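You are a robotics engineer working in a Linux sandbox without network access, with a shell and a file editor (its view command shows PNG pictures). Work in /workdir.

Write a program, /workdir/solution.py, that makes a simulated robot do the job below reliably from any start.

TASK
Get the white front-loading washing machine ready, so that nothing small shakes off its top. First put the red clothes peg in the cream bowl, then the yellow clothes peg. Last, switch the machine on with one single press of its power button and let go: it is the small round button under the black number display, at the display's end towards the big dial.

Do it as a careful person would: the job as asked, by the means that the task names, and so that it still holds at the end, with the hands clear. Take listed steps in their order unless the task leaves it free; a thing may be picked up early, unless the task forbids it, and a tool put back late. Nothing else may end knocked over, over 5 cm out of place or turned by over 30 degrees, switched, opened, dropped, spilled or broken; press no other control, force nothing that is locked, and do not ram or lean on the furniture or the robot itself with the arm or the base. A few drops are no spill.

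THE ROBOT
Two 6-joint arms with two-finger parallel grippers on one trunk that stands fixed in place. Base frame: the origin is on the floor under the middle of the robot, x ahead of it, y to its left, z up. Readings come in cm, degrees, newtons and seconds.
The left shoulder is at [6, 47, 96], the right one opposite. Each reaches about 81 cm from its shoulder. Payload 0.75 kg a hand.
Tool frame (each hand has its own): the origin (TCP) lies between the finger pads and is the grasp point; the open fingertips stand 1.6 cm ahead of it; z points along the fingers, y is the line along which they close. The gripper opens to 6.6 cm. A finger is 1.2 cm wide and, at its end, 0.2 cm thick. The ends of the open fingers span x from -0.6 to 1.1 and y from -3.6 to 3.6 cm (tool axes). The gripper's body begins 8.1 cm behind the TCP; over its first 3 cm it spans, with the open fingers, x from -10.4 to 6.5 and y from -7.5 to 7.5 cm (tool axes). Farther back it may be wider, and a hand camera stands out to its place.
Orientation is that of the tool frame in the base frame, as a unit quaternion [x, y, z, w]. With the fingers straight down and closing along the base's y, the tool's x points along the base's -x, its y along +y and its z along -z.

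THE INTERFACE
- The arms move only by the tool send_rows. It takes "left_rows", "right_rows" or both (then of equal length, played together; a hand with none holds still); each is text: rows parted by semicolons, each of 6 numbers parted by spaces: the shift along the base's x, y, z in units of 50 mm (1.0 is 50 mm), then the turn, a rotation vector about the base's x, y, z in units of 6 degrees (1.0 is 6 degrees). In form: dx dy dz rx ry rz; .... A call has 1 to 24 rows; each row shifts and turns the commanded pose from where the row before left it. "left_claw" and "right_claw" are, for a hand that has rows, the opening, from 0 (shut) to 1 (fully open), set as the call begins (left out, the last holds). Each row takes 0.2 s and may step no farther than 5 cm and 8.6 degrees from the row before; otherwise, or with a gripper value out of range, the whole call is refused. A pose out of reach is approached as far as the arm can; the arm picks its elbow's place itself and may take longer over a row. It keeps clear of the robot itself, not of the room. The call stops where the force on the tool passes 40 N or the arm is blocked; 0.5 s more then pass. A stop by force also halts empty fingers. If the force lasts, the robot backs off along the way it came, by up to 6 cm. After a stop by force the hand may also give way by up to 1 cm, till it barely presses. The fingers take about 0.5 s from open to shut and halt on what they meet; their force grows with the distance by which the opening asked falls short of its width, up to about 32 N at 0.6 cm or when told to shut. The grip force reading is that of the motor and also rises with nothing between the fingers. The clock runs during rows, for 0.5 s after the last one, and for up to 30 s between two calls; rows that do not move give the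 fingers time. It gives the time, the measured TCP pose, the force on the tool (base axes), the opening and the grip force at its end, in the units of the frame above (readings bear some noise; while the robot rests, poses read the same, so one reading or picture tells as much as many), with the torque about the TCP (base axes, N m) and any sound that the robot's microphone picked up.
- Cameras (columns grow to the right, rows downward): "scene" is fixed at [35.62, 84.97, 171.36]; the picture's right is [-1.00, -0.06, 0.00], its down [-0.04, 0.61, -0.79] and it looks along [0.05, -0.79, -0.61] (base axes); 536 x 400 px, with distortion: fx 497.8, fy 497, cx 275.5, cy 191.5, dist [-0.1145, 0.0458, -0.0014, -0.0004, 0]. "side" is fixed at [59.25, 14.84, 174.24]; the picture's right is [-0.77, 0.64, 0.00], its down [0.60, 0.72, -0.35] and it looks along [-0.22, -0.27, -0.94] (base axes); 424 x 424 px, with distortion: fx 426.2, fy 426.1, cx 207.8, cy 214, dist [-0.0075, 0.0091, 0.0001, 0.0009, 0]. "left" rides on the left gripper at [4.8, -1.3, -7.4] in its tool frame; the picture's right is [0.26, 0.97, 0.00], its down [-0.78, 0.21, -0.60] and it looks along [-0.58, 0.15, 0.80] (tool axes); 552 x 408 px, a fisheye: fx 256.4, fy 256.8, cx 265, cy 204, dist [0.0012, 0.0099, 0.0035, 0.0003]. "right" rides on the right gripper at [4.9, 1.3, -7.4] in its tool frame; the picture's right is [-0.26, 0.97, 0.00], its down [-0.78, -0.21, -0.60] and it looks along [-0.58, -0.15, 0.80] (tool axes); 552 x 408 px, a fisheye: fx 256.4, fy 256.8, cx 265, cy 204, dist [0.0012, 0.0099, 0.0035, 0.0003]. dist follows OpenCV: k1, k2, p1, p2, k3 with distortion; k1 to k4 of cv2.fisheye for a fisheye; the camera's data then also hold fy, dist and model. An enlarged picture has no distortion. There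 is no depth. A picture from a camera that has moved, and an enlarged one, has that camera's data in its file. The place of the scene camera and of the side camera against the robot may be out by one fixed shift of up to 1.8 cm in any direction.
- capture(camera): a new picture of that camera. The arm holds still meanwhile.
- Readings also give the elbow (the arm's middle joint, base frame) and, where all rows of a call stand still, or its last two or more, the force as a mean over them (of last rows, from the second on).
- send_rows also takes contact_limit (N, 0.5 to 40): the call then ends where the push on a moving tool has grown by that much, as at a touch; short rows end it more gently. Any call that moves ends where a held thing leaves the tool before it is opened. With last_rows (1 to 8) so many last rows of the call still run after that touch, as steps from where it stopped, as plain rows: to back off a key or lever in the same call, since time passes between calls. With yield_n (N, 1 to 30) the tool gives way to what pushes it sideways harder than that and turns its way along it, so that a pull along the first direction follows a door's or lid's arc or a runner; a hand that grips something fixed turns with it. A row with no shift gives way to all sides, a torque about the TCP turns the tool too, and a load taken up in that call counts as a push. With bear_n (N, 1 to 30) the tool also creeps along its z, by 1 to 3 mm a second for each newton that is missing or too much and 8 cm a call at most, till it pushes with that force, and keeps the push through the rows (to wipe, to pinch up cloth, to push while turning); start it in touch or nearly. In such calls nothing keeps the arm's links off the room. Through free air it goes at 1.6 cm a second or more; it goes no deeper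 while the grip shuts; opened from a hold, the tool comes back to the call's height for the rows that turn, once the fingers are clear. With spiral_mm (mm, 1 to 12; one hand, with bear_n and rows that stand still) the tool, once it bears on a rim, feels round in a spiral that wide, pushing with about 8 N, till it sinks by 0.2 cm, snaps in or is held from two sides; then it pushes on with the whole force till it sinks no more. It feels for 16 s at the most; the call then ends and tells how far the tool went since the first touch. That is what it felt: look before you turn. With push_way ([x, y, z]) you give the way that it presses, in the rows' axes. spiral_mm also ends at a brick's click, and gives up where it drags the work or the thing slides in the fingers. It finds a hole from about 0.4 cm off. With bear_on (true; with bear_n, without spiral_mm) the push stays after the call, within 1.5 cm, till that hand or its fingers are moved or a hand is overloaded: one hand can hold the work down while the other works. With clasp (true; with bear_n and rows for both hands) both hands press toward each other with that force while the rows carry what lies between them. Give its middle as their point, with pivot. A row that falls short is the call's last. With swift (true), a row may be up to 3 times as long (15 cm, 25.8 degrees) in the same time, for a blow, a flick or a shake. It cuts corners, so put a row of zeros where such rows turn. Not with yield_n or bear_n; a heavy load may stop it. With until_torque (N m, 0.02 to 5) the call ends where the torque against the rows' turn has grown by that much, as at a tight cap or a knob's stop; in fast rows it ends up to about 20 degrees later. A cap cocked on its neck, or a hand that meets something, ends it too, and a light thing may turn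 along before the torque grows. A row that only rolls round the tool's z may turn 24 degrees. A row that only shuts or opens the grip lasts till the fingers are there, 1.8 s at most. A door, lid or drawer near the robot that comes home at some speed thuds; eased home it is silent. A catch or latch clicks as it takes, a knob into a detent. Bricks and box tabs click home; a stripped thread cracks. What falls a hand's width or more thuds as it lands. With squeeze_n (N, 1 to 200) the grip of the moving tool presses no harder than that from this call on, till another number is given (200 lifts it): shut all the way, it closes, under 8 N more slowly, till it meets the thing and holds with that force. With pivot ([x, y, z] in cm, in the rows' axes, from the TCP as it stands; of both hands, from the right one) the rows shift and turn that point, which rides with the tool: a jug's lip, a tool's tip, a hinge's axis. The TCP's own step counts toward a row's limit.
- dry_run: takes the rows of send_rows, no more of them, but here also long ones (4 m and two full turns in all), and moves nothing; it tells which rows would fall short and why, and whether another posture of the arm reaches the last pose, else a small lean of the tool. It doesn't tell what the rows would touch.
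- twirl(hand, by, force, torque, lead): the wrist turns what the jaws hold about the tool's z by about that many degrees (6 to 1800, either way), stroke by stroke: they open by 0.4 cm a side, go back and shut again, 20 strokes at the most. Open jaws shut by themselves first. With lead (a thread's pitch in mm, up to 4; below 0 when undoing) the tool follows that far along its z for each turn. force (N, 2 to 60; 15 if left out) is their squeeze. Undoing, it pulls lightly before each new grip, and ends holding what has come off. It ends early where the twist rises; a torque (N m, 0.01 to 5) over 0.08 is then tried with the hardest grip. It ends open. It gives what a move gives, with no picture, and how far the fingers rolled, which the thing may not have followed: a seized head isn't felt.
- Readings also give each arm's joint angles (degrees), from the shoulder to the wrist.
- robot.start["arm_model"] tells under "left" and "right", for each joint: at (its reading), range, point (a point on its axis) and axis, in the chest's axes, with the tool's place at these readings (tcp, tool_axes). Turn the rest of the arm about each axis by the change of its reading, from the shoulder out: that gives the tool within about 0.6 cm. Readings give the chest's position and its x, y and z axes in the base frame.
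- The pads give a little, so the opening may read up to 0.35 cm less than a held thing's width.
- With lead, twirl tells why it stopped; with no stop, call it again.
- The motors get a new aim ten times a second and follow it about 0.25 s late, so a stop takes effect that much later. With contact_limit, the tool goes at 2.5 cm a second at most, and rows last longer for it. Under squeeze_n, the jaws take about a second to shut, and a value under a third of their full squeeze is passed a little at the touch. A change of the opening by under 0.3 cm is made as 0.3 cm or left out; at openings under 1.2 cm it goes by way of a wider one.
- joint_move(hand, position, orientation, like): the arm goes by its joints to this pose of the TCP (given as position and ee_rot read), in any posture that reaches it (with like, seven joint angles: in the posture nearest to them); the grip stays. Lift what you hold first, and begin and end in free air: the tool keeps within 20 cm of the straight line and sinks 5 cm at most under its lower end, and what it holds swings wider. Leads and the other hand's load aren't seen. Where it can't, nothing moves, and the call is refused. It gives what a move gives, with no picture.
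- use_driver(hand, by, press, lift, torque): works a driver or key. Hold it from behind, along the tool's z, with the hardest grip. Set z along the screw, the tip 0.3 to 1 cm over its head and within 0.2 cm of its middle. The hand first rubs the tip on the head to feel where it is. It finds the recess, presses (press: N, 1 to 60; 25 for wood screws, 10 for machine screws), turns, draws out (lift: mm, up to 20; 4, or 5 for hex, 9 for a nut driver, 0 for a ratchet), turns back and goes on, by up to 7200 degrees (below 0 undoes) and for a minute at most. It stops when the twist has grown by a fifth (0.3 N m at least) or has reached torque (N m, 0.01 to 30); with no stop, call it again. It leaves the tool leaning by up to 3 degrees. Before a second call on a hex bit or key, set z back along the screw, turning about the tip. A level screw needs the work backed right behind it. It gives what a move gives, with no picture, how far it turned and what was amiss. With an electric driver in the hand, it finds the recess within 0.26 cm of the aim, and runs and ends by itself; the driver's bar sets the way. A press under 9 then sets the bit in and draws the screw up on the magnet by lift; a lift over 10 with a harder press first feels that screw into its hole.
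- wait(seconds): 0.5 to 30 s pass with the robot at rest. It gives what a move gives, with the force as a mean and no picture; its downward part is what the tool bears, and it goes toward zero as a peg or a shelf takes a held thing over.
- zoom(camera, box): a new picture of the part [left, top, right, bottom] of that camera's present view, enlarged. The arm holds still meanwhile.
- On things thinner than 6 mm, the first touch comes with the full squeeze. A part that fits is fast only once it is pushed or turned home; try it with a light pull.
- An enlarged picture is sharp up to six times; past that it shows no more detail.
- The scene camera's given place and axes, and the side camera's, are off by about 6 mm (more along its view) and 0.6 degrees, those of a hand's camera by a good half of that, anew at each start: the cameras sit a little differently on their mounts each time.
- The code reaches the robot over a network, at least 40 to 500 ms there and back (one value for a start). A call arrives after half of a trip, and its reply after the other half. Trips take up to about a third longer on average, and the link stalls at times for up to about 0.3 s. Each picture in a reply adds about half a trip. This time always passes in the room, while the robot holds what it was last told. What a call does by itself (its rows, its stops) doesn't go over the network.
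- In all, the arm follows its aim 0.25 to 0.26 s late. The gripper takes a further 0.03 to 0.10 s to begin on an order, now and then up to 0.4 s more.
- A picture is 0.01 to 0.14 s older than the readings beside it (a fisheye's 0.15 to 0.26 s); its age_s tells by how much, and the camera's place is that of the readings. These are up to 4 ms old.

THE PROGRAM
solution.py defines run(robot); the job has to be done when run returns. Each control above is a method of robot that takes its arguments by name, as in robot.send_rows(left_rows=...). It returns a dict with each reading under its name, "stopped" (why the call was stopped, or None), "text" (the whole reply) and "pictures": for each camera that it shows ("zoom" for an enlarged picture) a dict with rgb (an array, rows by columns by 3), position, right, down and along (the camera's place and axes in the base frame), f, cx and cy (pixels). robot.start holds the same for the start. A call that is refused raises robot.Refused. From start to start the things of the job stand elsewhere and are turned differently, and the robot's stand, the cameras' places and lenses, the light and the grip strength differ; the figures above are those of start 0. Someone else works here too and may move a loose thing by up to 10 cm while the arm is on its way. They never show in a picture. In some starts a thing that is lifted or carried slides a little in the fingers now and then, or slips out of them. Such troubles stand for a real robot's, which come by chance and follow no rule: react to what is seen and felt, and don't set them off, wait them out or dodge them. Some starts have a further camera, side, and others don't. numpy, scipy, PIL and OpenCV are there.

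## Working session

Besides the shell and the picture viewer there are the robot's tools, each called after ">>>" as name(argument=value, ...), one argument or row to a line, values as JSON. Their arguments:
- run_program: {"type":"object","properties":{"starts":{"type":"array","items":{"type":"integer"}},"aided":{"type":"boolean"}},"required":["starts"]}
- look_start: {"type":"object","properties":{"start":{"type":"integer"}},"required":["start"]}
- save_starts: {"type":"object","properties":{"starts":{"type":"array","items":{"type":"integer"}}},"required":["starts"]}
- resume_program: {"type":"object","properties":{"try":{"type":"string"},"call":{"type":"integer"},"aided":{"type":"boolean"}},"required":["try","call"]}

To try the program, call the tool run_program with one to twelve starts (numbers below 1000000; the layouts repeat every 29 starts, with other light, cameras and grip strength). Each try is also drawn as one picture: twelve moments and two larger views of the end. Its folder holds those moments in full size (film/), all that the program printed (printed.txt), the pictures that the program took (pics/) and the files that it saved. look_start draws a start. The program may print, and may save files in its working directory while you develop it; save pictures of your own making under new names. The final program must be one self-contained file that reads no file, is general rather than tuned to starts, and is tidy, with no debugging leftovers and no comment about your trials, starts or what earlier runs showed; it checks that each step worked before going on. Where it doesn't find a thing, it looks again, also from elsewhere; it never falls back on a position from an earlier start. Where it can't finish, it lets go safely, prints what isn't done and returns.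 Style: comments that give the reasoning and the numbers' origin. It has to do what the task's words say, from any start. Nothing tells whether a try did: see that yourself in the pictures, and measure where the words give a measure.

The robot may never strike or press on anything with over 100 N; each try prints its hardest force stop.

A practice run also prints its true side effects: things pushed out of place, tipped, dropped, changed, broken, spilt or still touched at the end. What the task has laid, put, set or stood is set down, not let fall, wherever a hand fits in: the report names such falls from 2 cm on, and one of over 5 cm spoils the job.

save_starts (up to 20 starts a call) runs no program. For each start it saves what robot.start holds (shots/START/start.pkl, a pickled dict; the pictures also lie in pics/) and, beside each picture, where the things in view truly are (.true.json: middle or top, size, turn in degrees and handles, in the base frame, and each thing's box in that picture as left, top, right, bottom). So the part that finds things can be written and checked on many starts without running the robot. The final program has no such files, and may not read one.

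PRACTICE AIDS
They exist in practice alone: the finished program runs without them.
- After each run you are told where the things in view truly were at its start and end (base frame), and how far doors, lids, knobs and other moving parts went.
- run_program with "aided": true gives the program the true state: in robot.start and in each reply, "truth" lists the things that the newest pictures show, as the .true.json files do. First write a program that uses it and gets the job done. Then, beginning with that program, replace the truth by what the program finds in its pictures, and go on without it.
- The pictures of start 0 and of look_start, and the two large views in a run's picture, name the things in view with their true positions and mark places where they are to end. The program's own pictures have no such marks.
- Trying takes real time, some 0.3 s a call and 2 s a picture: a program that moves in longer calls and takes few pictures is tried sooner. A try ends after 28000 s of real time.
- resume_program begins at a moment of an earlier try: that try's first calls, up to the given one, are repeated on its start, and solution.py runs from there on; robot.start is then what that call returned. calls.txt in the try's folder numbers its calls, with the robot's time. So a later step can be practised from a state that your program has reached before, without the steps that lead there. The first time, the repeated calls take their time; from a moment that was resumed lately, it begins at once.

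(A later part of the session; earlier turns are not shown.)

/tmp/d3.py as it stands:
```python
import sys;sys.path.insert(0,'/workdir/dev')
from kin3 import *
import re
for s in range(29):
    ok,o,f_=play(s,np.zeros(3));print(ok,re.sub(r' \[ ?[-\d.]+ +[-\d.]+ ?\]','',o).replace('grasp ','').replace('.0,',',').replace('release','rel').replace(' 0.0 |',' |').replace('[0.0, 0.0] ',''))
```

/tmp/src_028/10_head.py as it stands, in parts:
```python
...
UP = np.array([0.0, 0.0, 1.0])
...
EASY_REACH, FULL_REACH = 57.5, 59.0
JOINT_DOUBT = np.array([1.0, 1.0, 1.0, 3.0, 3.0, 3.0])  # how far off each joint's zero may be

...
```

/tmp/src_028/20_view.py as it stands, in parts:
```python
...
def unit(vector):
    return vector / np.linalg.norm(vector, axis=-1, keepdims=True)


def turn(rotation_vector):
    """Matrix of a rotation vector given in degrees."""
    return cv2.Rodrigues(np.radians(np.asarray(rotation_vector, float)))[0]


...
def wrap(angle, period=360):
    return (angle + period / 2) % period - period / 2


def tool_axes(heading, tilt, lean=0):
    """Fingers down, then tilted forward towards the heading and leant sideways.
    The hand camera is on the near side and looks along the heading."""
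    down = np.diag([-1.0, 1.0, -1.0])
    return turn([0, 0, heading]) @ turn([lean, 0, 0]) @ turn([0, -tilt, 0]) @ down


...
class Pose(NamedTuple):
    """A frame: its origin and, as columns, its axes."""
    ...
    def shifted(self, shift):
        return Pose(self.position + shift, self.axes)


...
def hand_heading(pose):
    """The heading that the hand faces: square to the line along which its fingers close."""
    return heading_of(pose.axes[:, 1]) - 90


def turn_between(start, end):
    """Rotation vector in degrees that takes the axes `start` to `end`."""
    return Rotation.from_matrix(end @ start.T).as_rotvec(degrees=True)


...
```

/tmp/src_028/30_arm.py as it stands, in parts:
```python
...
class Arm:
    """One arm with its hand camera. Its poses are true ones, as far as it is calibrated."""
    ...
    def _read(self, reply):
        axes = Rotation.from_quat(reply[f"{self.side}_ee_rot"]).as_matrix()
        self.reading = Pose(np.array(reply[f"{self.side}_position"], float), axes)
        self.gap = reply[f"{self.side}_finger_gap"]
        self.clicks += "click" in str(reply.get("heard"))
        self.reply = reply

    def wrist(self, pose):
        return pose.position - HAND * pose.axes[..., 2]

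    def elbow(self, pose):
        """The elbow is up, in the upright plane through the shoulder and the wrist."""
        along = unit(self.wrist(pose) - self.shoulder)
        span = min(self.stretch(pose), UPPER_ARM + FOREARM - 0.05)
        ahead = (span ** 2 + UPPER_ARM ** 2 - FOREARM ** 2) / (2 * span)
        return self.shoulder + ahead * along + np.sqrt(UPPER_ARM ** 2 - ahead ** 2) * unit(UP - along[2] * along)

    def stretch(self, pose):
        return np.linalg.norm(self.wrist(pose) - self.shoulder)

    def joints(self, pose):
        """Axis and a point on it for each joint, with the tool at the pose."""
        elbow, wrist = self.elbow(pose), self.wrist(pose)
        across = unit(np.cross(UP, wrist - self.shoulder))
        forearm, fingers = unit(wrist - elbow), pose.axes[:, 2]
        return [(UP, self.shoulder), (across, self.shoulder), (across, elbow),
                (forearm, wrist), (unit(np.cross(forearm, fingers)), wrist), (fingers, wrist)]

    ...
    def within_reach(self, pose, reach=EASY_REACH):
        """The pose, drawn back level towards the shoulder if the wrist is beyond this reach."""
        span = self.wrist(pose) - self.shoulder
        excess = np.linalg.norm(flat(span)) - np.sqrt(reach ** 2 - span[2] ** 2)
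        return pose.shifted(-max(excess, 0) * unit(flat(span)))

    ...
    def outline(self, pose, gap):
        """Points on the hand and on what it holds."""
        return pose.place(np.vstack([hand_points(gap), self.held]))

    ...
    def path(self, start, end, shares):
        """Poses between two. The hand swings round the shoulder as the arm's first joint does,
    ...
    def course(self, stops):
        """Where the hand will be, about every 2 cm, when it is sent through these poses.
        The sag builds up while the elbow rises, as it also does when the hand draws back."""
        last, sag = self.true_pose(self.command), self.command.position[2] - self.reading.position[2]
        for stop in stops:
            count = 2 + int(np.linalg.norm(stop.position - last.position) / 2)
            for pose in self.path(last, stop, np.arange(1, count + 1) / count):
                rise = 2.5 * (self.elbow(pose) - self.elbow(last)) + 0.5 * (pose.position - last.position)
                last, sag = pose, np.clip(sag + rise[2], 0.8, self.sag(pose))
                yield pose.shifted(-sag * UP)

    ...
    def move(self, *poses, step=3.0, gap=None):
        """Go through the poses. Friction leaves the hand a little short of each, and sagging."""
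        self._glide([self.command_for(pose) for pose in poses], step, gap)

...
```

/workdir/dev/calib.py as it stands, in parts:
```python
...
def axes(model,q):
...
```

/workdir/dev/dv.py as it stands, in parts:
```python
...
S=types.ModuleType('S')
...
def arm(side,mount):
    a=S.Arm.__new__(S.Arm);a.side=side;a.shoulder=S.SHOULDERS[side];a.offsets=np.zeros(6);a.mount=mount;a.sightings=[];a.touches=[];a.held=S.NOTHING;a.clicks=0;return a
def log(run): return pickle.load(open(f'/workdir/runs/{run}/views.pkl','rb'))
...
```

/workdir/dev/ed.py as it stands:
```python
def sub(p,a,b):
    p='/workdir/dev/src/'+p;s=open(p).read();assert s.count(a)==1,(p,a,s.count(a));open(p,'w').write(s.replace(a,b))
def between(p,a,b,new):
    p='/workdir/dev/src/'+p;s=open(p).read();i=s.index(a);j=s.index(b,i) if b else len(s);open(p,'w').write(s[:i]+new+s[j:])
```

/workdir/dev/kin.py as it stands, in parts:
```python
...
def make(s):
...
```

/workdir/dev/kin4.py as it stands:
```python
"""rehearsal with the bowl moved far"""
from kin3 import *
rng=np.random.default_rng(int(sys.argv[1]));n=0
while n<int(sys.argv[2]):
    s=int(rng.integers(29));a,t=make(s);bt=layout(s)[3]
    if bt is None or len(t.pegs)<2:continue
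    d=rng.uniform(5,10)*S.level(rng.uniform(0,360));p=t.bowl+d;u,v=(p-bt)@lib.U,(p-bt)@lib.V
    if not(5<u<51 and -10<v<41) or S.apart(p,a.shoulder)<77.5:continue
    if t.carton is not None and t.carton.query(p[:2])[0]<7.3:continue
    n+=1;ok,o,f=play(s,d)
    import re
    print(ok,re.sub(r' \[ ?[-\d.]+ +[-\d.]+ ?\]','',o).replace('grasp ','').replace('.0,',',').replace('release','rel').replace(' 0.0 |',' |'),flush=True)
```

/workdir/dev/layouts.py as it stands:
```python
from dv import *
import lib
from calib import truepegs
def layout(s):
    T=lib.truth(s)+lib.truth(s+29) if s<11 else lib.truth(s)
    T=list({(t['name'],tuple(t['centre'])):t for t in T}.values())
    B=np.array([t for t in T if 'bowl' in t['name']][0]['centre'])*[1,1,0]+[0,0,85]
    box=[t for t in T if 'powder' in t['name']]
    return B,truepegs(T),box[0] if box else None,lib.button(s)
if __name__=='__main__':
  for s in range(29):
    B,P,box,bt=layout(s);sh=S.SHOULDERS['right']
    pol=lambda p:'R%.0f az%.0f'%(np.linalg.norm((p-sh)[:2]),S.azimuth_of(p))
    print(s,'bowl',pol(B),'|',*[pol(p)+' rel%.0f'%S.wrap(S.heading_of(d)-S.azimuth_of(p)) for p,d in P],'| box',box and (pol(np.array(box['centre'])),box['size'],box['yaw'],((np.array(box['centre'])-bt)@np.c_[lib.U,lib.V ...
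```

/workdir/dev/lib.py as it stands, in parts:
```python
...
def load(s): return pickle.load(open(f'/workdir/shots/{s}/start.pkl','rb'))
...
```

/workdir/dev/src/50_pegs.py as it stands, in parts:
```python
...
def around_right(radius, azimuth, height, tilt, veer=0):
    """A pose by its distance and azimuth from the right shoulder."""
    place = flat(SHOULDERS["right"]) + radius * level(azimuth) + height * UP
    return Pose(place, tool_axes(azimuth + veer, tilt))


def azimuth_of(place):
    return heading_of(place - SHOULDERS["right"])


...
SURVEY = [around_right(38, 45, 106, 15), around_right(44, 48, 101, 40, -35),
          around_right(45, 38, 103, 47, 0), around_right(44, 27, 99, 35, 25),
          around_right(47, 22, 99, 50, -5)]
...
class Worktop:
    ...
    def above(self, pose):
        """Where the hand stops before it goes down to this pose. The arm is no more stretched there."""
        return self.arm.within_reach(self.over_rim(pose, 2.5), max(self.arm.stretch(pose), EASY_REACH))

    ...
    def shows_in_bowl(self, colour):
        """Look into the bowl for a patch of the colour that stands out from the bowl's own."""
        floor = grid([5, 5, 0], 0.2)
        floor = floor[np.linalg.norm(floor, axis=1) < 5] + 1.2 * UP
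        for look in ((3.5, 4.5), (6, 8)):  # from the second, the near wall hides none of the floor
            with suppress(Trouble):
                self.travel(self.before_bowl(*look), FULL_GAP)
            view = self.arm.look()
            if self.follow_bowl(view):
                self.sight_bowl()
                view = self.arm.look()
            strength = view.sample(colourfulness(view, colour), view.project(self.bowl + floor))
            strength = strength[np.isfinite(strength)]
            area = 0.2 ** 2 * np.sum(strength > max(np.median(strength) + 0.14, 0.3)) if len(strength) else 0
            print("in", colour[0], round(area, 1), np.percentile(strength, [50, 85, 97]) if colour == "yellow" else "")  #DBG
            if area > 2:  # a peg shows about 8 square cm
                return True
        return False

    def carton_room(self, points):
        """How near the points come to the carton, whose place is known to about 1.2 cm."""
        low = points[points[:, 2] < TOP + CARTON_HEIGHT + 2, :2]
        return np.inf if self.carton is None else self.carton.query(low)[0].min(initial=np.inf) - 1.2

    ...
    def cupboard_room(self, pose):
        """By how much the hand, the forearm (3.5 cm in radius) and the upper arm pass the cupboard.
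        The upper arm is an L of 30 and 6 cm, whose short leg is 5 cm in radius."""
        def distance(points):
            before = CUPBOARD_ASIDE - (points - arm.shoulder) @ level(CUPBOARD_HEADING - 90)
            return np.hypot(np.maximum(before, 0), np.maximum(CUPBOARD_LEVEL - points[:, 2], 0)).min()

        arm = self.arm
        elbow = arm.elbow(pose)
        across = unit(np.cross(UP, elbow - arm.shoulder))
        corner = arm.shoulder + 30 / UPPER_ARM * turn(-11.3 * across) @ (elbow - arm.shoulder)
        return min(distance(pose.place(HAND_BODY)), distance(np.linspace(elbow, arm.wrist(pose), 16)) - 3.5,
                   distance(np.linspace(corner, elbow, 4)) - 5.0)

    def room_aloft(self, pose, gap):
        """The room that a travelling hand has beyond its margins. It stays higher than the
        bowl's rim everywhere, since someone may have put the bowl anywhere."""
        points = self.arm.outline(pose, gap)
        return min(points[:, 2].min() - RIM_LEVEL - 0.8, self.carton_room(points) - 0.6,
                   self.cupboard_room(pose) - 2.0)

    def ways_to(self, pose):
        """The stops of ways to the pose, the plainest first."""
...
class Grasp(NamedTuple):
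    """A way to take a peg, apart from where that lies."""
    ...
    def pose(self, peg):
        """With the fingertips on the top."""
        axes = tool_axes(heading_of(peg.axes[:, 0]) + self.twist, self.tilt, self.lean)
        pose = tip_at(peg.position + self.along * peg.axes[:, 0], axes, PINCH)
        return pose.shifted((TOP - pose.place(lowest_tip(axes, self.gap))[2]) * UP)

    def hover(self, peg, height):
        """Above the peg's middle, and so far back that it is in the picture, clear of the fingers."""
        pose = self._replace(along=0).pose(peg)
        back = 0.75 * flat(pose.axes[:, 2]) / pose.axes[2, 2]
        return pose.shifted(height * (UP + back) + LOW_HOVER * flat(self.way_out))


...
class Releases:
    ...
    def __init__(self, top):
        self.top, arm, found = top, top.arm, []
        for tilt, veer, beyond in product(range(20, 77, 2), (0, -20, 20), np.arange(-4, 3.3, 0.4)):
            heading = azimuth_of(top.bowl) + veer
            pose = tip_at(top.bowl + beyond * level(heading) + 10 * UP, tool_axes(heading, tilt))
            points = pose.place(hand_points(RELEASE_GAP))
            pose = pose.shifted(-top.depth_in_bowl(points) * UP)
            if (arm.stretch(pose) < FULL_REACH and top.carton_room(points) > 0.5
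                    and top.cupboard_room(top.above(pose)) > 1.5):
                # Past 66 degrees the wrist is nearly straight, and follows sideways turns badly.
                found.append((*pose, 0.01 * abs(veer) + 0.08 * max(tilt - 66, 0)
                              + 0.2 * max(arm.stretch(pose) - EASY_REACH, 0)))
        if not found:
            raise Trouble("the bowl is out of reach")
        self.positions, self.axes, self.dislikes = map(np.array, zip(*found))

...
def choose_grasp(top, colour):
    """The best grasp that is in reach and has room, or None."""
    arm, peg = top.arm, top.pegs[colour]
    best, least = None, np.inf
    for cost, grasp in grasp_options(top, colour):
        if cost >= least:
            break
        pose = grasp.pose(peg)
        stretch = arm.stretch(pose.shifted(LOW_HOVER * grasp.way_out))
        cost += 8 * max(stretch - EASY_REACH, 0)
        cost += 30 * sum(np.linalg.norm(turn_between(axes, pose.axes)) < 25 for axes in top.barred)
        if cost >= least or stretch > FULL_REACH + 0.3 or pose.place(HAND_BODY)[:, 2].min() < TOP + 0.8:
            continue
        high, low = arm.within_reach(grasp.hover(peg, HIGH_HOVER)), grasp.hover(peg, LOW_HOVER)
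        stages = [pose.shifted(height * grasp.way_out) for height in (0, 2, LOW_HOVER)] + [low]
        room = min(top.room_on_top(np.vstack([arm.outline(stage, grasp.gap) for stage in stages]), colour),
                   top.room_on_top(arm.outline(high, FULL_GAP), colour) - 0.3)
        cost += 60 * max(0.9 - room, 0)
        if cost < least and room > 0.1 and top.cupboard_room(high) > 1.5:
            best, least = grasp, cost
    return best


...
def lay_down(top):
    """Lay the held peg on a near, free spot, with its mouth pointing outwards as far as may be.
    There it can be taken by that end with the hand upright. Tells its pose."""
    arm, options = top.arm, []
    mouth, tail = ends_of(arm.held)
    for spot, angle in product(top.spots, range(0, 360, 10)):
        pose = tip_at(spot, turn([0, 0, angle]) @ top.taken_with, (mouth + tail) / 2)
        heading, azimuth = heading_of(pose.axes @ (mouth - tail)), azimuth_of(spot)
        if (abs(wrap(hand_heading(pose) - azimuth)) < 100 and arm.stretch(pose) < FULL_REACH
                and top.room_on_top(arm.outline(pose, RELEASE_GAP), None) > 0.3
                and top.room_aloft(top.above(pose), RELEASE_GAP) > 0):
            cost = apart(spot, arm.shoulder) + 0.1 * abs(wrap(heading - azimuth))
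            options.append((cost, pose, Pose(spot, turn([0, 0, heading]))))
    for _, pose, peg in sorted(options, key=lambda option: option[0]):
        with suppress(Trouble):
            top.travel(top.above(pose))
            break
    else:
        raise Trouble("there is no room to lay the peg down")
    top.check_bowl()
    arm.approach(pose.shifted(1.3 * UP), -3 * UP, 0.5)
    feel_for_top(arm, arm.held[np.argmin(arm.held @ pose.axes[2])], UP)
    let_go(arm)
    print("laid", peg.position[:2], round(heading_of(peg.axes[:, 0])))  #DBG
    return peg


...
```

```bash
cd /workdir/dev; cat > /tmp/c2.py <<'E'
import sys;sys.path.insert(0,'/workdir/dev')
from kin import *
from scipy.spatial.transform import Rotation as R
run='029_start15';upto=67
M=pickle.load(open(f'/workdir/runs/{run}/moves.pkl','rb'))
st=pickle.load(open('/workdir/shots/15/start.pkl','rb'))
P=lambda m:S.Pose(np.array(m['right_position'],float),R.from_quat(m['right_ee_rot']).as_matrix())
c=P(st)
for m in M:
    k=m['k'].get('right_rows')
    if m['n']>upto:break
    if k:
        for r in np.array([r.split() for r in k.split(';')],float):c=S.Pose(c.position+5*r[:3],S.turn(6*r[3:])@c.axes)
        rd=P(m)
        if m['n']>18:print(m['n'],(rd.position-c.position).round(1),end=' ')
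a,t=make(15);a.reading=rd;a.command=c;a.gap=2.2;a.offsets=[l for l in log(run) if l['n']<=upto][-1]['offsets']
peg=S.Pose(np.array([55.1,-23.7,85.5]),S.turn([0,0,-56]))
g=S.Grasp(2.4,0,0,0,3.8,S.UP);high=a.within_reach(g.hover(peg,S.HIGH_HOVER))
print('\nstart',t.room_aloft(a.pose,6.6),t.cupboard_room(a.pose),'end',t.room_aloft(high,6.6),t.cupboard_room(high))
for i,st in enumerate(t.ways_to(high)):
    c=list(a.course(st))
    print(i,len(st),len(c),round(min(t.room_aloft(p,6.6) for p in c),2),round(min(t.cupboard_room(p) for p in c),2),round(min(a.outline(p,6.6)[:,2].min()-S.RIM_LEVEL-.8 for p in c),2))
E
ls /workdir/shots | tr '\n' ' '; python3 /tmp/c2.py
```

```text
0 1 10 11 12 13 14 15 16 17 18 19 2 20 21 22 23 24 25 26 27 28 29 3 30 31 32 33 34 35 36 37 38 39 4 5 6 7 8 9 21 [-0.3 -0.4 -0.5] 23 [-0.2 -0.2 -0.7] 24 [-0.2 -0.3  0.4] 25 [-0.2 -0.1  0.3] 26 [-0.5 -0.5 -0.7] 27 [-0.3 -0.4 -0.7] 28 [-0.4 -0.5 -0.7] 29 [-0.3 -0.3 -2.3] 30 [-0.3 -0.1 -3.5] 31 [-0.3 -0.6 -0.6] 33 [-0.4 -0.2 -0.5] 35 [-0.6 -0.4 -0.2] 38 [-0.2 -0.2  0.5] 41 [-0.2 -0.3  0.5] 42 [-0.2 -0.2  0.4] 43 [-0.2 -0.2  0.4] 44 [-0.2 -0.2  0.4] 45 [-0.3 -0.2  0.4] 46 [-0.2 -0.2  0.5] 47 [-0.2 -0.2  0.8] 48 [-0.2 -0.2  0.5] 49 [-0.1 -0.3  0.5] 50 [-0.8 -0.5 -2. ] 51 [-0.4 -0.4 -2.1] 52 [-0.3 -0.5 -0.4] 54 [-0.1 -0.1 -0.2] 55 [-0.1 -0.2 -0.1] 57 [-0.2 -0.3 -0. ] 58 [-0.1 -0.3  0.1] 59 [-0.1 -0.3  0.2] 60 [-0.2 -0.3  0.1] 61 [-0.2 -0.3  0. ] 62 [-0.2 -0.3  0.2] 63 [-0.3 -0.3  0.4] 64 [-0.3 -0.3  0.1] 65 [-0.4 -0.4  0.2] 66 [-0.2 -0.3 -2.6] 67 [-0.1 -0.2 -1.8] 
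start -0.7851276949628962 1.2148723050371038 end 0.4000000000000057 2.4000000000000057
0 1 3 0.06 2.14 0.06
1 3 7 -1.23 0.77 0.65
2 3 9 -3.23 -1.23 0.65
3 3 11 -5.23 -3.23 0.65
4 3 13 -5.5 -3.5 0.65
5 3 7 -1.03 1.22 -1.03
6 3 14 -2.12 -0.12 0.65
7 3 14 -3.01 -1.01 0.65
8 3 15 -4.46 -2.46 0.65
9 3 16 -4.89 -2.89 0.65
10 3 14 -1.54 0.46 -0.54
11 3 22 -2.51 -0.51 0.65
12 3 22 -3.16 -1.16 0.65
13 3 22 -4.08 -2.08 0.65
14 3 23 -4.95 -2.95 0.65
15 3 22 -2.05 -0.05 0.14
16 2 8 -0.91 1.38 -0.91
17 2 11 -1.03 1.28 -1.03
18 2 8 -0.7 1.3 -0.46
19 2 12 -1.03 1.38 -1.03
20 2 7 -1.03 1.11 -1.03
21 2 7 -1.03 1.1 -1.03
22 3 11 -0.47 1.53 0.06
23 3 16 -0.31 1.69 0.06
24 3 22 -0.3 1.7 0.06
```

```bash
cd /workdir; cat > solution.py <<'E'
def run(robot):
    for k in range(2):
        r=robot.send_rows(right_rows=";".join(["0 0 -0.12 0 0 0"]*6+["0 0 0 0 0 0"]))
        print(r['text']); print([k for k in r])
    r=robot.send_rows(right_rows=";".join(["0.3 0.1 0.3 0 0 0"]*16+["0 0 0 0 0 0"]))
    print(r['text'])
    r=robot.send_rows(right_rows=";".join(["-0.3 -0.1 0 0 0 0"]*4+["0 0 0 0 0 0"]))
    print(r['text'])
E
```

```text
(no output)
```

>>> resume_program(
  try="029_start3",
  call=23,
  aided=true,
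)

```text
start 3: the program ran to its end; ended at 38 s after 4 calls; force stops 0; side effects: none; picture: runs/030_start3/film.png
truly, at the start (base frame, cm): clothes peg middle [51.6, -24.2, 85.5], turned 2.0 degrees; crumb bowl middle [75.2, -21.9, 88.2], turned -13.0 degrees; clothes peg middle [57.8, -8.6, 85.5], turned 152.0 degrees; washing machine power button middle [39.2, -1.0, 76.0], slid to -0.0 (shut 0.0, open 0.2); clothes peg jaw middle [51.7, -23.4, 85.5], turned to -0.0 degrees (shut 0.0, open 14.0); washing machine start button middle [31.7, -8.4, 76.0], slid to -0.0 (shut 0.0, open 0.2); right laundry drawer middle [50.8, -39.5, 129.6], slid to 0.0 (shut 0.0, open 21.8); clothes peg jaw middle [57.3, -9.3, 85.5], turned to -0.0 degrees (shut 0.0, open 14.0); washing machine program dial middle [49.5, 10.6, 77.6], turned to 0.0 degrees (shut 0.0, open 315.0)
truly, at the end (base frame, cm): clothes peg middle [51.6, -24.2, 85.5], turned 2.0 degrees; crumb bowl middle [75.2, -21.9, 88.2], turned -13.0 degrees; clothes peg middle [57.8, -8.6, 85.5], turned 152.0 degrees; washing machine power button middle [39.2, -1.0, 76.0], slid to -0.0 (shut 0.0, open 0.2); clothes peg jaw middle [51.7, -23.4, 85.5], turned to -0.0 degrees (shut 0.0, open 14.0); clothes peg jaw middle [57.3, -9.3, 85.5], turned to -0.0 degrees (shut 0.0, open 14.0); washing powder box middle [75.7, 6.3, 97.5], turned -135.0 degrees; bleach bottle middle [89.1, 4.2, 97.5], turned -135.0 degrees; washing machine start button middle [31.7, -8.4, 76.0], slid to -0.0 (shut 0.0, open 0.2); washing machine program dial middle [49.5, 10.6, 77.6], turned to 0.0 degrees (shut 0.0, open 315.0); washing machine soap drawer middle [68.8, 16.9, 77.0], slid to 0.0 (shut 0.0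, open 20.0); right laundry drawer middle [50.8, -39.5, 129.6], slid to 0.0 (shut 0.0, open 21.8)
truly, parts that move: washing machine power button slides from 0 (shut) to 2 (open) mm: -0 at the start, -0 to -0 on the way, -0 at the end; clothes peg jaw turns from 0 (shut) to 14 (open) degrees: -0 at the start, -0 to -0 on the way, -0 at the end; washing machine start button slides from 0 (shut) to 2 (open) mm: -0 at the start, -0 to -0 on the way, -0 at the end; right laundry drawer slides from 0 (shut) to 218 (open) mm: 0 at the start, 0 to 0 on the way, 0 at the end; clothes peg jaw turns from 0 (shut) to 14 (open) degrees: -0 at the start, -0 to -0 on the way, -0 at the end; washing machine program dial turns from 0 (shut) to 315 (open) degrees: 0 at the start, 0 to 0 on the way, 0 at the end; washing machine soap drawer slides from 0 (shut) to 200 (open) mm: 0 at the start, 0 to 0 on the way, 0 at the end
is posture; short by 0.4 cm and 0.0 degrees)
right joints allow a turn about the tool's z of: [350.0, -120.0]
chest position: [0.0, -0.02, 95.98]
chest axes: [[1.0, 0.0, 0.0], [0.0, 1.0, 0.0], [0.0, 0.0, 1.0]]
['stopped', 'text', 'time', 'left_position', 'left_ee_rot', 'left_force', 'left_torque', 'left_finger_gap', 'left_gripper_force', 'left_joint angles', 'left_elbow', 'right_position', 'right_ee_rot', 'right_force', 'right_torque', 'right_finger_gap', 'right_gripper_force', 'right_joint angles', 'right_elbow', 'right hand out of reach, approached as far as the arm can', "right joints allow a turn about the tool's z of", 'chest position', 'chest axes', 'truth', 'pictures']
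time: 36.9
left_position: [27.98, 30.3, 106.38]
left_ee_rot: [0.339, 0.925, -0.066, 0.154]
left_force: [3.7, -1.4, -0.4]
left_torque: [0.0, 0.1, -0.04]
left_finger_gap: 6.59
left_gripper_force: 0.1
left_joint angles: [35.3, -28.2, 0.0, 118.3, 2.8, 70.9, -5.4]
left_elbow: [-1.3, 52.19, 125.2]
right_position: [65.78, -24.96, 89.88]
right_ee_rot: [-0.179, 0.864, 0.075, 0.465]
right_force: [-14.6, -0.9, 6.2]
right_torque: [-0.05, -0.29, -0.12]
right_finger_gap: 0.65
right_gripper_force: 0.1
right_joint angles: [20.0, 34.6, 0.0, 88.4, 37.0, 1.2, -40.0]
right_elbow: [26.61, -39.5, 117.3]
right hand out of reach, approached as far as the arm can: row 1 (row 1: the arm can't take that pose from this posture; short by 1.9 cm and 0.0 degrees)
right joints allow a turn about the tool's z of: [320.0, -160.0]
chest position: [0.0, -0.02, 95.98]
chest axes: [[1.0, 0.0, 0.0], [0.0, 1.0, 0.0], [0.0, 0.0, 1.0]]
time: 37.8
left_position: [27.98, 30.3, 106.38]
left_ee_rot: [0.339, 0.925, -0.066, 0.154]
left_force: [3.2, -1.3, 0.5]
left_torque: [-0.01, 0.05, -0.03]
left_finger_gap: 6.59
left_gripper_force: 0.1
left_joint angles: [35.3, -28.2, 0.0, 118.3, 2.8, 70.9, -5.4]
left_elbow: [-1.3, 52.19, 125.2]
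right_position: [65.77, -24.96, 89.86]
right_ee_rot: [-0.179, 0.864, 0.075, 0.465]
right_force: [4.5, -1.1, -0.8]
right_torque: [-0.03, -0.07, 0.0]
right_finger_gap: 0.65
right_gripper_force: 0.2
right_joint angles: [20.0, 34.6, 0.0, 88.4, 40.0, 1.1, -43.0]
right_elbow: [26.61, -39.5, 117.3]
right hand out of reach, approached as far as the arm can: row 1 (row 1: the arm can't take that pose from this posture; short by 1.2 cm and 0.0 degrees)
right joints allow a turn about the tool's z of: [350.0, -160.0]
chest position: [0.0, -0.02, 95.98]
chest axes: [[1.0, 0.0, 0.0], [0.0, 1.0, 0.0], [0.0, 0.0, 1.0]]
```

```bash
cd /workdir; grep -E "right_position|reach|short|right_joint an" runs/030_start3/printed.txt | cut -c1-260
```

```text
right_position: [65.81, -25.03, 91.59]
right_joint angles: [19.8, 32.9, 0.0, 88.1, 25.5, 2.4, -28.6]
['stopped', 'text', 'time', 'left_position', 'left_ee_rot', 'left_force', 'left_torque', 'left_finger_gap', 'left_gripper_force', 'left_joint angles', 'left_elbow', 'right_position', 'right_ee_rot', 'right_force', 'right_torque', 'right_finger_gap', 'right_gri
right_position: [65.8, -25.07, 90.05]
right_joint angles: [20.0, 34.4, 0.0, 88.4, 34.2, 1.1, -37.2]
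right hand out of reach, approached as far as the arm can: row 3 (row 3: the arm can't take that pose from this posture; short by 0.4 cm and 0.0 degrees)
['stopped', 'text', 'time', 'left_position', 'left_ee_rot', 'left_force', 'left_torque', 'left_finger_gap', 'left_gripper_force', 'left_joint angles', 'left_elbow', 'right_position', 'right_ee_rot', 'right_force', 'right_torque', 'right_finger_gap', 'right_gri
right_position: [65.78, -24.96, 89.88]
right_joint angles: [20.0, 34.6, 0.0, 88.4, 37.0, 1.2, -40.0]
right hand out of reach, approached as far as the arm can: row 1 (row 1: the arm can't take that pose from this posture; short by 1.9 cm and 0.0 degrees)
right_position: [65.77, -24.96, 89.86]
right_joint angles: [20.0, 34.6, 0.0, 88.4, 40.0, 1.1, -43.0]
right hand out of reach, approached as far as the arm can: row 1 (row 1: the arm can't take that pose from this posture; short by 1.2 cm and 0.0 degrees)
```

```bash
cd /workdir/dev; grep -c "None None" /workdir/runs/02[1-8]*/printed.txt | grep -v ":0"; cat > /tmp/e.py <<'E'
import sys;sys.path.insert(0,'/workdir/dev')
from ed import *
sub('10_head.py','''JOINT_DOUBT =''','''# A straight wrist no longer follows the rows. This bend allows for the joints' offsets.
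LEAST_BEND = 13.0
JOINT_DOUBT =''')
sub('30_arm.py','''    def joints(self, pose):''','''    def wrist_bend(self, pose):
        """How far the fingers point below or beside the forearm. Bent straight upwards counts
        as not bent, since the forearm can't roll over far enough to pass that way."""
        forearm = unit(self.wrist(pose) - self.elbow(pose))
        across = unit(np.cross(UP, forearm))
        aside, below = np.array([across, np.cross(across, forearm)]) @ pose.axes[:, 2]
        return np.degrees(np.hypot(aside, max(below, 0)))

    def joints(self, pose):''')
sub('30_arm.py','''            count = 2 + int(np.linalg.norm(stop.position - last.position) / 2)
''','''            count = 2 + int(np.linalg.norm(stop.position - last.position) / 2
                            + np.linalg.norm(turn_between(last.axes, stop.axes)) / 12)
''')
sub('30_arm.py','Where the hand will be, about every 2 cm, when it is sent through these poses.','Where the hand will be, every 2 cm or 12 degrees, when it is sent through these poses.')
sub('50_pegs.py','''                   self.cupboard_room(pose) - 2.0)''','''                   self.cupboard_room(pose) - 2.0, (self.arm.wrist_bend(pose) - 0.7 * LEAST_BEND) / 4)''')
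sub('50_pegs.py','''        bowl's rim everywhere, since someone may have put the bowl anywhere."""''','''        bowl's rim everywhere, since someone may have put the bowl anywhere. A lack of
        4 degrees in the wrist's bend counts as one of a centimetre."""''')
sub('50_pegs.py','whose short leg is 5 cm in radius','whose short leg is 5.5 cm in radius')
sub('50_pegs.py','distance(np.linspace(corner, elbow, 4)) - 5.0)','distance(np.linspace(corner, elbow, 4)) - 5.5)')
sub('50_pegs.py','product(range(20, 77, 2), (0, -20, 20)','product(range(20, 77, 2), (0, -15, 15, -20, 20)')
sub('50_pegs.py','''            if (arm.stretch(pose) < FULL_REACH and top.carton_room(points) > 0.5
                    and top.cupboard_room(top.above(pose)) > 1.5):
                # Past 66 degrees the wrist is nearly straight, and follows sideways turns badly.
                found.append((*pose, 0.01 * abs(veer) + 0.08 * max(tilt - 66, 0)
                              + 0.2 * max(arm.stretch(pose) - EASY_REACH, 0)))
''','''            # The wrist loses some of its bend when the arm draws back from there.
            if (arm.stretch(pose) < FULL_REACH and arm.wrist_bend(pose) > LEAST_BEND + 3
                    and top.carton_room(points) > 0.5 and top.cupboard_room(top.above(pose)) > 1.5):
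                found.append((*pose, 0.01 * abs(veer) + 0.2 * max(arm.stretch(pose) - EASY_REACH, 0)))
''')
sub('50_pegs.py','''        stages = [pose.shifted(height''','''        if min(map(arm.wrist_bend, (pose, low, high))) < LEAST_BEND:
            continue
        stages = [pose.shifted(height''')
sub('50_pegs.py','''        if (abs(wrap(hand_heading(pose) - azimuth)) < 100 and arm.stretch(pose) < FULL_REACH
                and top.room_on_top''','''        if (abs(wrap(hand_heading(pose) - azimuth)) < 100
                and arm.stretch(pose) < FULL_REACH and arm.wrist_bend(pose) > LEAST_BEND
                and top.room_on_top''')
sub('50_pegs.py','''np.percentile(strength, [50, 85, 97]) if colour == "yellow" else "")  #DBG''','''np.percentile(strength, [50, 85, 97]) if colour == "yellow" and len(strength) else "")  #DBG''')
E
python3 /tmp/e.py
python3 - <<'E'
import sys;sys.path.insert(0,'/workdir/dev')
from kin import *
from scipy.spatial.transform import Rotation as R
a,t=make(0)
for m in pickle.load(open('/workdir/runs/029_start22/moves.pkl','rb'))[60:100:3]:
    p=S.Pose(np.array(m['right_position']),R.from_quat(m['right_ee_rot']).as_matrix());print(round(a.wrist_bend(p)),m['right_joint angles'][4:6],end=' | ')
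print();print([round(a.wrist_bend(p)) for p in S.SURVEY+S.FURTHER_SURVEY+[S.around_right(36,25,97,40),S.around_right(35,45,96,45)]])
print([round(t.cupboard_room(p),1) for p in S.SURVEY+S.FURTHER_SURVEY+[S.around_right(36,25,97,40),S.around_right(35,45,96,45)]])
E
python3 /tmp/c2.py | tail -26 | tr '\n' '|'; echo
(time python3 /tmp/d3.py) 2>&1 | cut -c1-200 > /tmp/k1.txt & python3 kin4.py 2 14 > /tmp/k2.txt; wait; cat /tmp/k1.txt /tmp/k2.txt | cut -c1-220
```

```text
/workdir/runs/024_start10/printed.txt:7
/workdir/runs/024_start20/printed.txt:12
/workdir/runs/024_start3/printed.txt:5
21 [2.1, 21.0] | 14 [3.8, 14.0] | 14 [2.7, 14.7] | 32 [-37.1, 34.0] | 34 [-31.0, 36.1] | 32 [-32.4, 34.6] | 32 [-33.5, 33.5] | 34 [-30.1, 37.1] | 42 [1.2, 47.8] | 2 [42.2, 1.8] | 2 [67.3, 1.7] | 2 [95.6, 1.8] | 2 [140.9, 3.1] | 2 [174.9, 22.1] | 
[55, 43, 23, 39, 13, 47, 38, 29, 28, 45, 21, 12]
[np.float64(10.7), np.float64(11.5), np.float64(9.5), np.float64(2.0), np.float64(5.7), np.float64(3.1), np.float64(9.0), np.float64(10.6), np.float64(1.7), np.float64(10.2), np.float64(7.2), np.float64(11.5)]
start -1.2851276949628962 0.7148723050371038 end 0.4000000000000057 2.4000000000000057|0 1 18 -1.45 0.55 0.01|1 3 22 -1.48 0.52 0.65|2 3 23 -3.23 -1.23 0.65|3 3 26 -5.23 -3.23 0.65|4 3 28 -5.5 -3.5 0.65|5 3 22 -1.37 0.63 -1.21|6 3 29 -2.25 -0.25 0.65|7 3 29 -3.01 -1.01 0.65|8 3 30 -4.46 -2.46 0.65|9 3 31 -4.89 -2.89 0.65|10 3 29 -1.95 0.05 -0.54|11 3 37 -2.51 -0.51 0.65|12 3 37 -3.16 -1.16 0.65|13 3 37 -4.08 -2.08 0.65|14 3 38 -5.02 -3.02 0.65|15 3 37 -2.05 -0.05 0.14|16 2 23 -1.34 0.66 -0.96|17 2 27 -1.26 0.74 -1.04|18 2 23 -1.22 0.78 -0.41|19 2 27 -1.19 0.81 -1.03|20 2 22 -1.36 0.64 -1.03|21 2 22 -1.36 0.64 -1.03|22 3 26 -0.97 1.03 0.01|23 3 33 -0.88 1.12 0.01|24 3 40 -0.89 1.11 0.01|
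True 0 [0, 0.0] R71 r 23 [0.5, 0, 30, 0, 3.8] | rel 2.8 tilt 46 58.3 | y 17 [0.5, 0, 35, 0, 3.8] | rel 2.9 tilt 46 58.3
True 1 [0, 0.0] R76 r 135 [0.5, 180, 30, 0, 3.8] | laid 105 | r 105 [2.4, 0, 10, 0, 3.8] | rel 3.9 tilt 62 58.7 | y 42 [0.5, 0, 40, 0, 3.8] | laid 22 | y 22 [2.4, -5, 30, 0, 4.0] | rel 4.3 tilt 62 58.
True 2 [0, 0.0] R73 r -47 [1.5, 0, 15, 0, 3.8] | rel 3.4 tilt 54 58.5 | y -150 [0.5, 180, 45, 0, 3.8] | rel 4.4 tilt 54 58.5
True 3 [0, 0.0] R74 r 2 [1.5, 0, 15, 0, 3.8] | rel 3.4 tilt 54 58.7 | y 152 [0.5, 190, 45, 0, 4.1] | rel 4.4 tilt 54 58.7
True 4 [0, 0.0] R68 r 38 [0.5, 0, 30, 0, 3.8] | rel 1.7 tilt 34 57.7 | y 50 [0.5, -5, 35, -12, 4.0] | rel 2.4 tilt 34 57.5
True 5 [0, 0.0] R71 r -164 [0.5, 180, 30, 0, 3.8] | rel 3.1 tilt 46 58.5
True 6 [0, 0.0] R72 r -125 [0.5, 180, 30, 0, 3.8] | rel 3.8 tilt 48 58.7 | y 8 [0.5, 0, 35, 0, 3.8] | rel 3.6 tilt 48 58.7
True 7 [0, 0.0] R65 r -57 [0.5, 0, 30, 0, 3.8] | rel 1.6 tilt 26 57.9 | y -124 [1.5, 180, 25, 0, 3.8] | rel 2.3 tilt 24 57.6
True 8 [0, 0.0] R71 r -131 [0.5, 180, 30, 0, 3.8] | rel 3.1 tilt 46 58.4 | y 140 [0.5, 190, 50, 0, 4.1] | rel 3.3 tilt 42 58.9
True 9 [0, 0.0] R72 y 52 [0.5, -5, 40, 0, 4.0] | rel 3.6 tilt 48 58.6
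True 10 [0, 0.0] R73 r 131 [0.5, 180, 30, 0, 3.8] | rel 4.1 tilt 48 58.8 | y -74 [0.5, 160, 45, 0, 4.4] | rel 4.1 tilt 48 58.8
True 11 [0, 0.0] R71 r -59 [0.5, 0, 30, 0, 3.8] | rel 2.6 tilt 40 58.8 | y -58 [0.5, 140, 35, -12, 5.0] | rel 2.6 tilt 40 58.8
True 12 [0, 0.0] R72 r 149 [0.5, 180, 30, 0, 3.8] | rel 3.5 tilt 48 58.8 | y 57 [-1, 0, 50, 0, 3.8] | rel 3.8 tilt 46 58.7
True 13 [0, 0.0] R70 r 38 [0.5, 0, 30, 0, 3.8] | rel 2.2 tilt 40 58.9 | y 42 [0.5, 0, 45, 0, 3.8] | rel 2.6 tilt 40 58.9
True 14 [0, 0.0] R71 r 102 [0.5, 185, 30, 0, 4.0] | rel 3.1 tilt 46 58.5 | y -62 [0.5, 0, 35, 0, 3.8] | rel 2.9 tilt 46 58.5
True 15 [0, 0.0] R75 r -127 [0.5, 180, 10, 0, 3.8] | laid -57 | r -57 [2.4, 0, 20, 0, 3.8] | rel 3.4 tilt 58 58.8 | y 160 [0.5, 190, 50, 0, 4.1] | laid -60 | y -60 [1.5, 0, 30, 0, 3.8] | rel 4.1 tilt 
True 16 [0, 0.0] R68 r 93 [0.5, 0, 5, 0, 3.8] | rel 2.9 tilt 34 57.9 | y 42 [0.5, 0, 40, 0, 3.8] | rel 2.3 tilt 40 56.6
True 17 [0, 0.0] R75 r -107 [0.5, 180, 30, 0, 3.8] | laid -57 | r -57 [2.4, 0, 20, 0, 3.8] | rel 3.5 tilt 60 58.7 | y 76 [2.4, -5, 35, 0, 4.0] | rel 4.1 tilt 60 58.7
True 18 [0, 0.0] R74 r -77 [1.5, 0, 15, 0, 3.8] | rel 3.4 tilt 54 58.6 | y 145 [0.5, 185, 50, 0, 4.0] | rel 4.4 tilt 54 58.6
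True 19 [0, 0.0] R68 r 47 [0.5, 0, 30, 0, 3.8] | rel 1.7 tilt 34 58.4 | y -121 [0.5, 140, 50, 0, 5.0] | rel 3.0 tilt 38 56.9
True 20 [0, 0.0] R72 r -98 [0.5, 180, 15, 0, 3.8] | rel 3.6 tilt 48 58.9 | y -139 [1.5, 175, 50, 0, 4.0] | rel 4.0 tilt 42 58.9
True 21 [0, 0.0] R66 r 106 [0.5, 180, 20, 0, 3.8] | rel 1.6 tilt 26 58.0 | y 6 [0.5, 0, 45, 0, 3.8] | rel 2.6 tilt 40 54.4
True 22 [0, 0.0] R74 r 41 [1.5, 0, 15, 0, 3.8] | rel 3.6 tilt 56 58.7 | y -26 [0.5, 50, 50, 0, 5.3] | rel 4.6 tilt 56 58.7
True 23 [0, 0.0] R71 r 166 [0.5, 180, 30, 0, 3.8] | rel 2.8 tilt 40 58.9 | y 39 [0.5, 0, 35, 0, 3.8] | rel 2.7 tilt 40 58.9
True 24 [0, 0.0] R75 r 13 [2.4, 0, 20, 0, 3.8] | rel 3.5 tilt 60 58.8 | y -1 [2.4, 5, 40, 0, 4.0] | rel 4.3 tilt 60 58.8
True 25 [0, 0.0] R73 r 46 [1.5, 0, 20, 0, 3.8] | rel 3.3 tilt 52 58.5 | y 169 [0.5, 220, 50, 0, 5.0] | rel 4.0 tilt 48 58.8
True 26 [0, 0.0] R71 r 150 [0.5, 180, 30, 0, 3.8] | rel 2.8 tilt 40 58.9 | y 176 [0.5, 180, 50, 0, 3.8] | rel 2.9 tilt 40 58.9
True 27 [0, 0.0] R68 r 15 [0.5, 0, 30, 0, 3.8] | rel 1.7 tilt 34 57.6 | y -175 [0.5, 180, 30, 0, 3.8] | rel 2.4 tilt 32 57.6
True 28 [0, 0.0] R63 r 62 [0.5, 0, 30, 0, 3.8] | rel 1.6 tilt 26 55.9 | y -150 [0.5, 180, 30, 0, 3.8] | rel 2.2 tilt 30 54.2

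real	4m23.610s
user	4m22.196s
sys	0m0.148s
True 17 [5.2, -6.1] R78 r -107 [0.5, 180, 30, 0, 3.8] | laid -57 | r -57 [2.4, 0, 0, 0, 3.8] | rel 4.3 tilt 64 58.7 | y 76 [0.5, 0, 35, 0, 3.8] | laid 36 | y 36 [2.4, 0, 15, 0, 3.8] | rel 4.8 tilt 64 58.8
True 20 [4.9, 3.6] R78 r -98 [0.5, 180, 15, 0, 3.8] | laid 112 | r 112 [2.4, 0, 0, 0, 3.8] | rel 4.4 tilt 64 59.0 | y -139 [0.5, 180, 50, 0, 3.8] | laid 111 | y 111 [1.5, 0, 5, 0, 3.8] | rel 5.1 tilt 62 59.0
True 3 [2.3, 6.6] R78 r 2 [2.4, 0, 0, 0, 3.8] | rel 4.4 tilt 64 58.9 | y 152 [0.5, 190, 45, 0, 4.1] | laid 112 | y 112 [1.5, 0, 5, 0, 3.8] | rel 5.1 tilt 62 58.9
True 22 [2.5, 5.3] R79 r 41 [0.5, 0, 30, 0, 3.8] | laid 31 | r 31 [2.4, 0, 10, 0, 3.8] | rel 5.1 tilt 72 58.9 | y -26 [0.5, 50, 50, 0, 5.3] | laid 14 | y 14 [1.5, 0, 5, 0, 3.8] | rel 5.3 tilt 64 58.8
True 22 [5.5, 0.7] R79 r 41 [0.5, 0, 30, 0, 3.8] | laid 31 | r 31 [2.4, 0, 5, 0, 3.8] | rel 5.0 tilt 72 58.7 | y -26 [0.5, 50, 50, 0, 5.3] | laid 14 | y 14 [2.4, 0, 10, 0, 3.8] | rel 5.2 tilt 74 58.9
False 17 [7.4, 5.4] R84 !! the bowl is out of reach @bring/take/hover_over/choose_grasp/grasp_options
True 13 [8.9, 0.7] R79 r 38 [0.5, 0, 30, 0, 3.8] | laid 28 | r 28 [2.4, 0, 0, 0, 3.8] | rel 4.8 tilt 64 58.9 | y 42 [0.5, 0, 45, 0, 3.8] | laid 12 | y 12 [1.5, 0, 5, 0, 3.8] | rel 5.2 tilt 64 58.9
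False 17 [5.2, 2.0] R81 r -107 [0.5, 180, 30, 0, 3.8] | laid -57 | r -57 [2.4, 0, 0, 0, 3.8] | rel 5.2 tilt 76 58.8 | y 76 [0.5, 0, 35, 0, 3.8] | laid 36 | y 36 [1.5, 0, 10, 0, 3.8] | rel 6.1 tilt 76 58.8
True 26 [8.5, 2.9] R80 r 150 [0.5, 180, 30, 0, 3.8] | laid 110 | r 110 [2.4, 0, 0, 0, 3.8] | rel 5.1 tilt 74 58.5 | y 176 [0.5, 180, 50, 0, 3.8] | laid 116 | y 116 [2.4, 0, 10, 0, 3.8] | rel 5.3 tilt 74 58.8
False 24 [7.9, -1.6] R82 r 13 [0.5, 0, 30, 0, 3.8] | laid 23 | r 23 [0.5, 0, 0, 0, 3.8] | !! the bowl is too far to se @
False 15 [9.2, -3.4] R82 r -127 [0.5, 180, 10, 0, 3.8] | laid -57 | r -57 [0.5, 0, 0, 0, 3.8] | !! the bowl is too far to se @
False 17 [7.3, 4.4] R83 !! the bowl is out of reach @bring/take/hover_over/choose_grasp/grasp_options
True 15 [6.6, -5.3] R79 r -127 [0.5, 180, 10, 0, 3.8] | laid -57 | r -57 [2.4, 0, 0, 0, 3.8] | rel 4.8 tilt 64 59.0 | y 160 [0.5, 190, 50, 0, 4.1] | laid -60 | y -60 [1.5, 0, 5, 0, 3.8] | rel 5.2 tilt 64 59.0
True 6 [7.6, -1.9] R78 r -125 [0.5, 180, 30, 0, 3.8] | laid 125 | r 125 [2.4, 0, 0, 0, 3.8] | rel 4.3 tilt 64 58.7 | y 8 [0.5, 0, 35, 0, 3.8] | laid 38 | y 38 [2.4, 0, 15, 0, 3.8] | rel 4.8 tilt 64 58.8
```

```bash
cd /workdir/dev; python3 - <<'E'
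import sys;sys.path.insert(0,'/workdir/dev')
from ed import *
sub('50_pegs.py','(0, -15, 15, -20, 20)','(0, -17, 17)')
E
cat src/*.py > ../solution.py; cat >> ../solution.py <<'E'

def run(robot):
    np.set_printoptions(precision=1,suppress=True)
    arm=Arm(robot,'right')
    def show(w):print(w,arm.reading.position,'tilt',round(np.degrees(np.arccos(-arm.reading.axes[2,2]))),arm.reply['right_joint angles'],arm.reply['stopped'],[k for k in arm.reply if 'reach' in k],arm.reply['time'])
    show('start')
    az=azimuth_of(arm.reading.position)
    goal=Pose(arm.reading.position+2*UP,tool_axes(az,30))
    like=list(arm.reply['right_joint angles'][:4])+[0,45,0]
    arm._read(robot.joint_move(hand='right',position=goal.position.tolist(),orientation=Rotation.from_matrix(goal.axes).as_quat().tolist(),like=like))
    arm.command=goal;show('joint');print(goal.position,arm.reply['text'][-500:])
    arm.move(SURVEY[3]);show('move');print(SURVEY[3].position)
E
```

```text
(no output)
```

>>> resume_program(
  try="029_start22",
  call=133,
  aided=true,
)

```text
start 22: the program crashed; ended at 222 s after 0 calls; force stops 0; side effects: clothes peg was let fall 3 cm into its place; picture: runs/031_start22/film.png
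truly, at the start (base frame, cm): clothes peg middle [53.0, -17.4, 85.5], turned 41.0 degrees; crumb bowl middle [69.7, -9.1, 88.2], turned -70.0 degrees; clothes peg middle [58.6, 2.4, 85.5], turned -26.0 degrees; washing machine power button middle [39.2, -1.0, 76.0], slid to -0.0 (shut 0.0, open 0.2); clothes peg jaw middle [52.6, -16.7, 85.5], turned to -0.0 degrees (shut 0.0, open 14.0); washing machine start button middle [31.7, -8.4, 76.0], slid to -0.0 (shut 0.0, open 0.2); right laundry drawer middle [50.8, -39.5, 129.6], slid to 0.0 (shut 0.0, open 21.8); clothes peg jaw middle [59.1, 3.1, 85.5], turned to -0.0 degrees (shut 0.0, open 14.0); washing machine program dial middle [49.5, 10.6, 77.6], turned to 0.0 degrees (shut 0.0, open 315.0)
truly, at the end (base frame, cm): clothes peg middle [74.9, -8.0, 85.9], turned 29.0 degrees; crumb bowl middle [74.3, -7.1, 88.2], turned -59.0 degrees; clothes peg middle [53.3, -17.2, 85.5], turned 34.0 degrees; washing machine power button middle [39.2, -1.0, 76.0], slid to -0.0 (shut 0.0, open 0.2); clothes peg jaw middle [53.0, -16.4, 85.5], turned to -0.0 degrees (shut 0.0, open 14.0); clothes peg jaw middle [74.6, -7.2, 85.9], turned to -0.0 degrees (shut 0.0, open 14.0); washing machine start button middle [31.7, -8.4, 76.0], slid to -0.0 (shut 0.0, open 0.2); washing machine program dial middle [49.5, 10.6, 77.6], turned to 0.0 degrees (shut 0.0, open 315.0); washing powder box middle [74.8, 18.2, 97.5], turned -135.0 degrees; right laundry drawer middle [50.8, -39.5, 129.6], slid to 0.0 (shut 0.0, open 21.8); bleach bottle middle [89.1, 4.2, 97.5], turned -135.0 degrees; washing machine soap drawer middle [68.8, 16.9, 77.0], slid to 0.0 (shut 0.0, open 20.0)
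truly, parts that move: washing machine power button slides from 0 (shut) to 2 (open) mm: -0 at the start, -0 to -0 on the way, -0 at the end; clothes peg jaw turns from 0 (shut) to 14 (open) degrees: -0 at the start, -0 to -0 on the way, -0 at the end; washing machine start button slides from 0 (shut) to 2 (open) mm: -0 at the start, -0 to -0 on the way, -0 at the end; right laundry drawer slides from 0 (shut) to 218 (open) mm: 0 at the start, 0 to 0 on the way, 0 at the end; clothes peg jaw turns from 0 (shut) to 14 (open) degrees: -0 at the start, -0 to -0 on the way, -0 at the end; washing machine program dial turns from 0 (shut) to 315 (open) degrees: 0 at the start, 0 to 0 on the way, 0 at the end; washing machine soap drawer slides from 0 (shut) to 200 (open) mm: 0 at the start, 0 to 0 on the way, 0 at the end; clothes peg jaw turns from 0 (shut) to 14 (open) degrees: -0 at the start, -0 to -0 on the way, -0 at the end
Traceback (most recent call last):
  File "solution.py", line 1441, in run
    arm=Arm(robot,'right')
  File "solution.py", line 294, in __init__
    self.mount = camera_shift(View(robot.start["pictures"][side]), self.reading, self.gap)
                                   ~~~~~~~~~~~~~~~~~~~~~~~^^^^^^
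KeyError: 'right'
```

```bash
cd /workdir; python3 - <<'E'
s=open('solution.py').read()
s=s.replace("    arm=Arm(robot,'right')\n","    robot.start['pictures']=robot.capture(camera='right')['pictures'];arm=Arm(robot,'right')\n")
open('solution.py','w').write(s)
E
```

```text
(no output)
```

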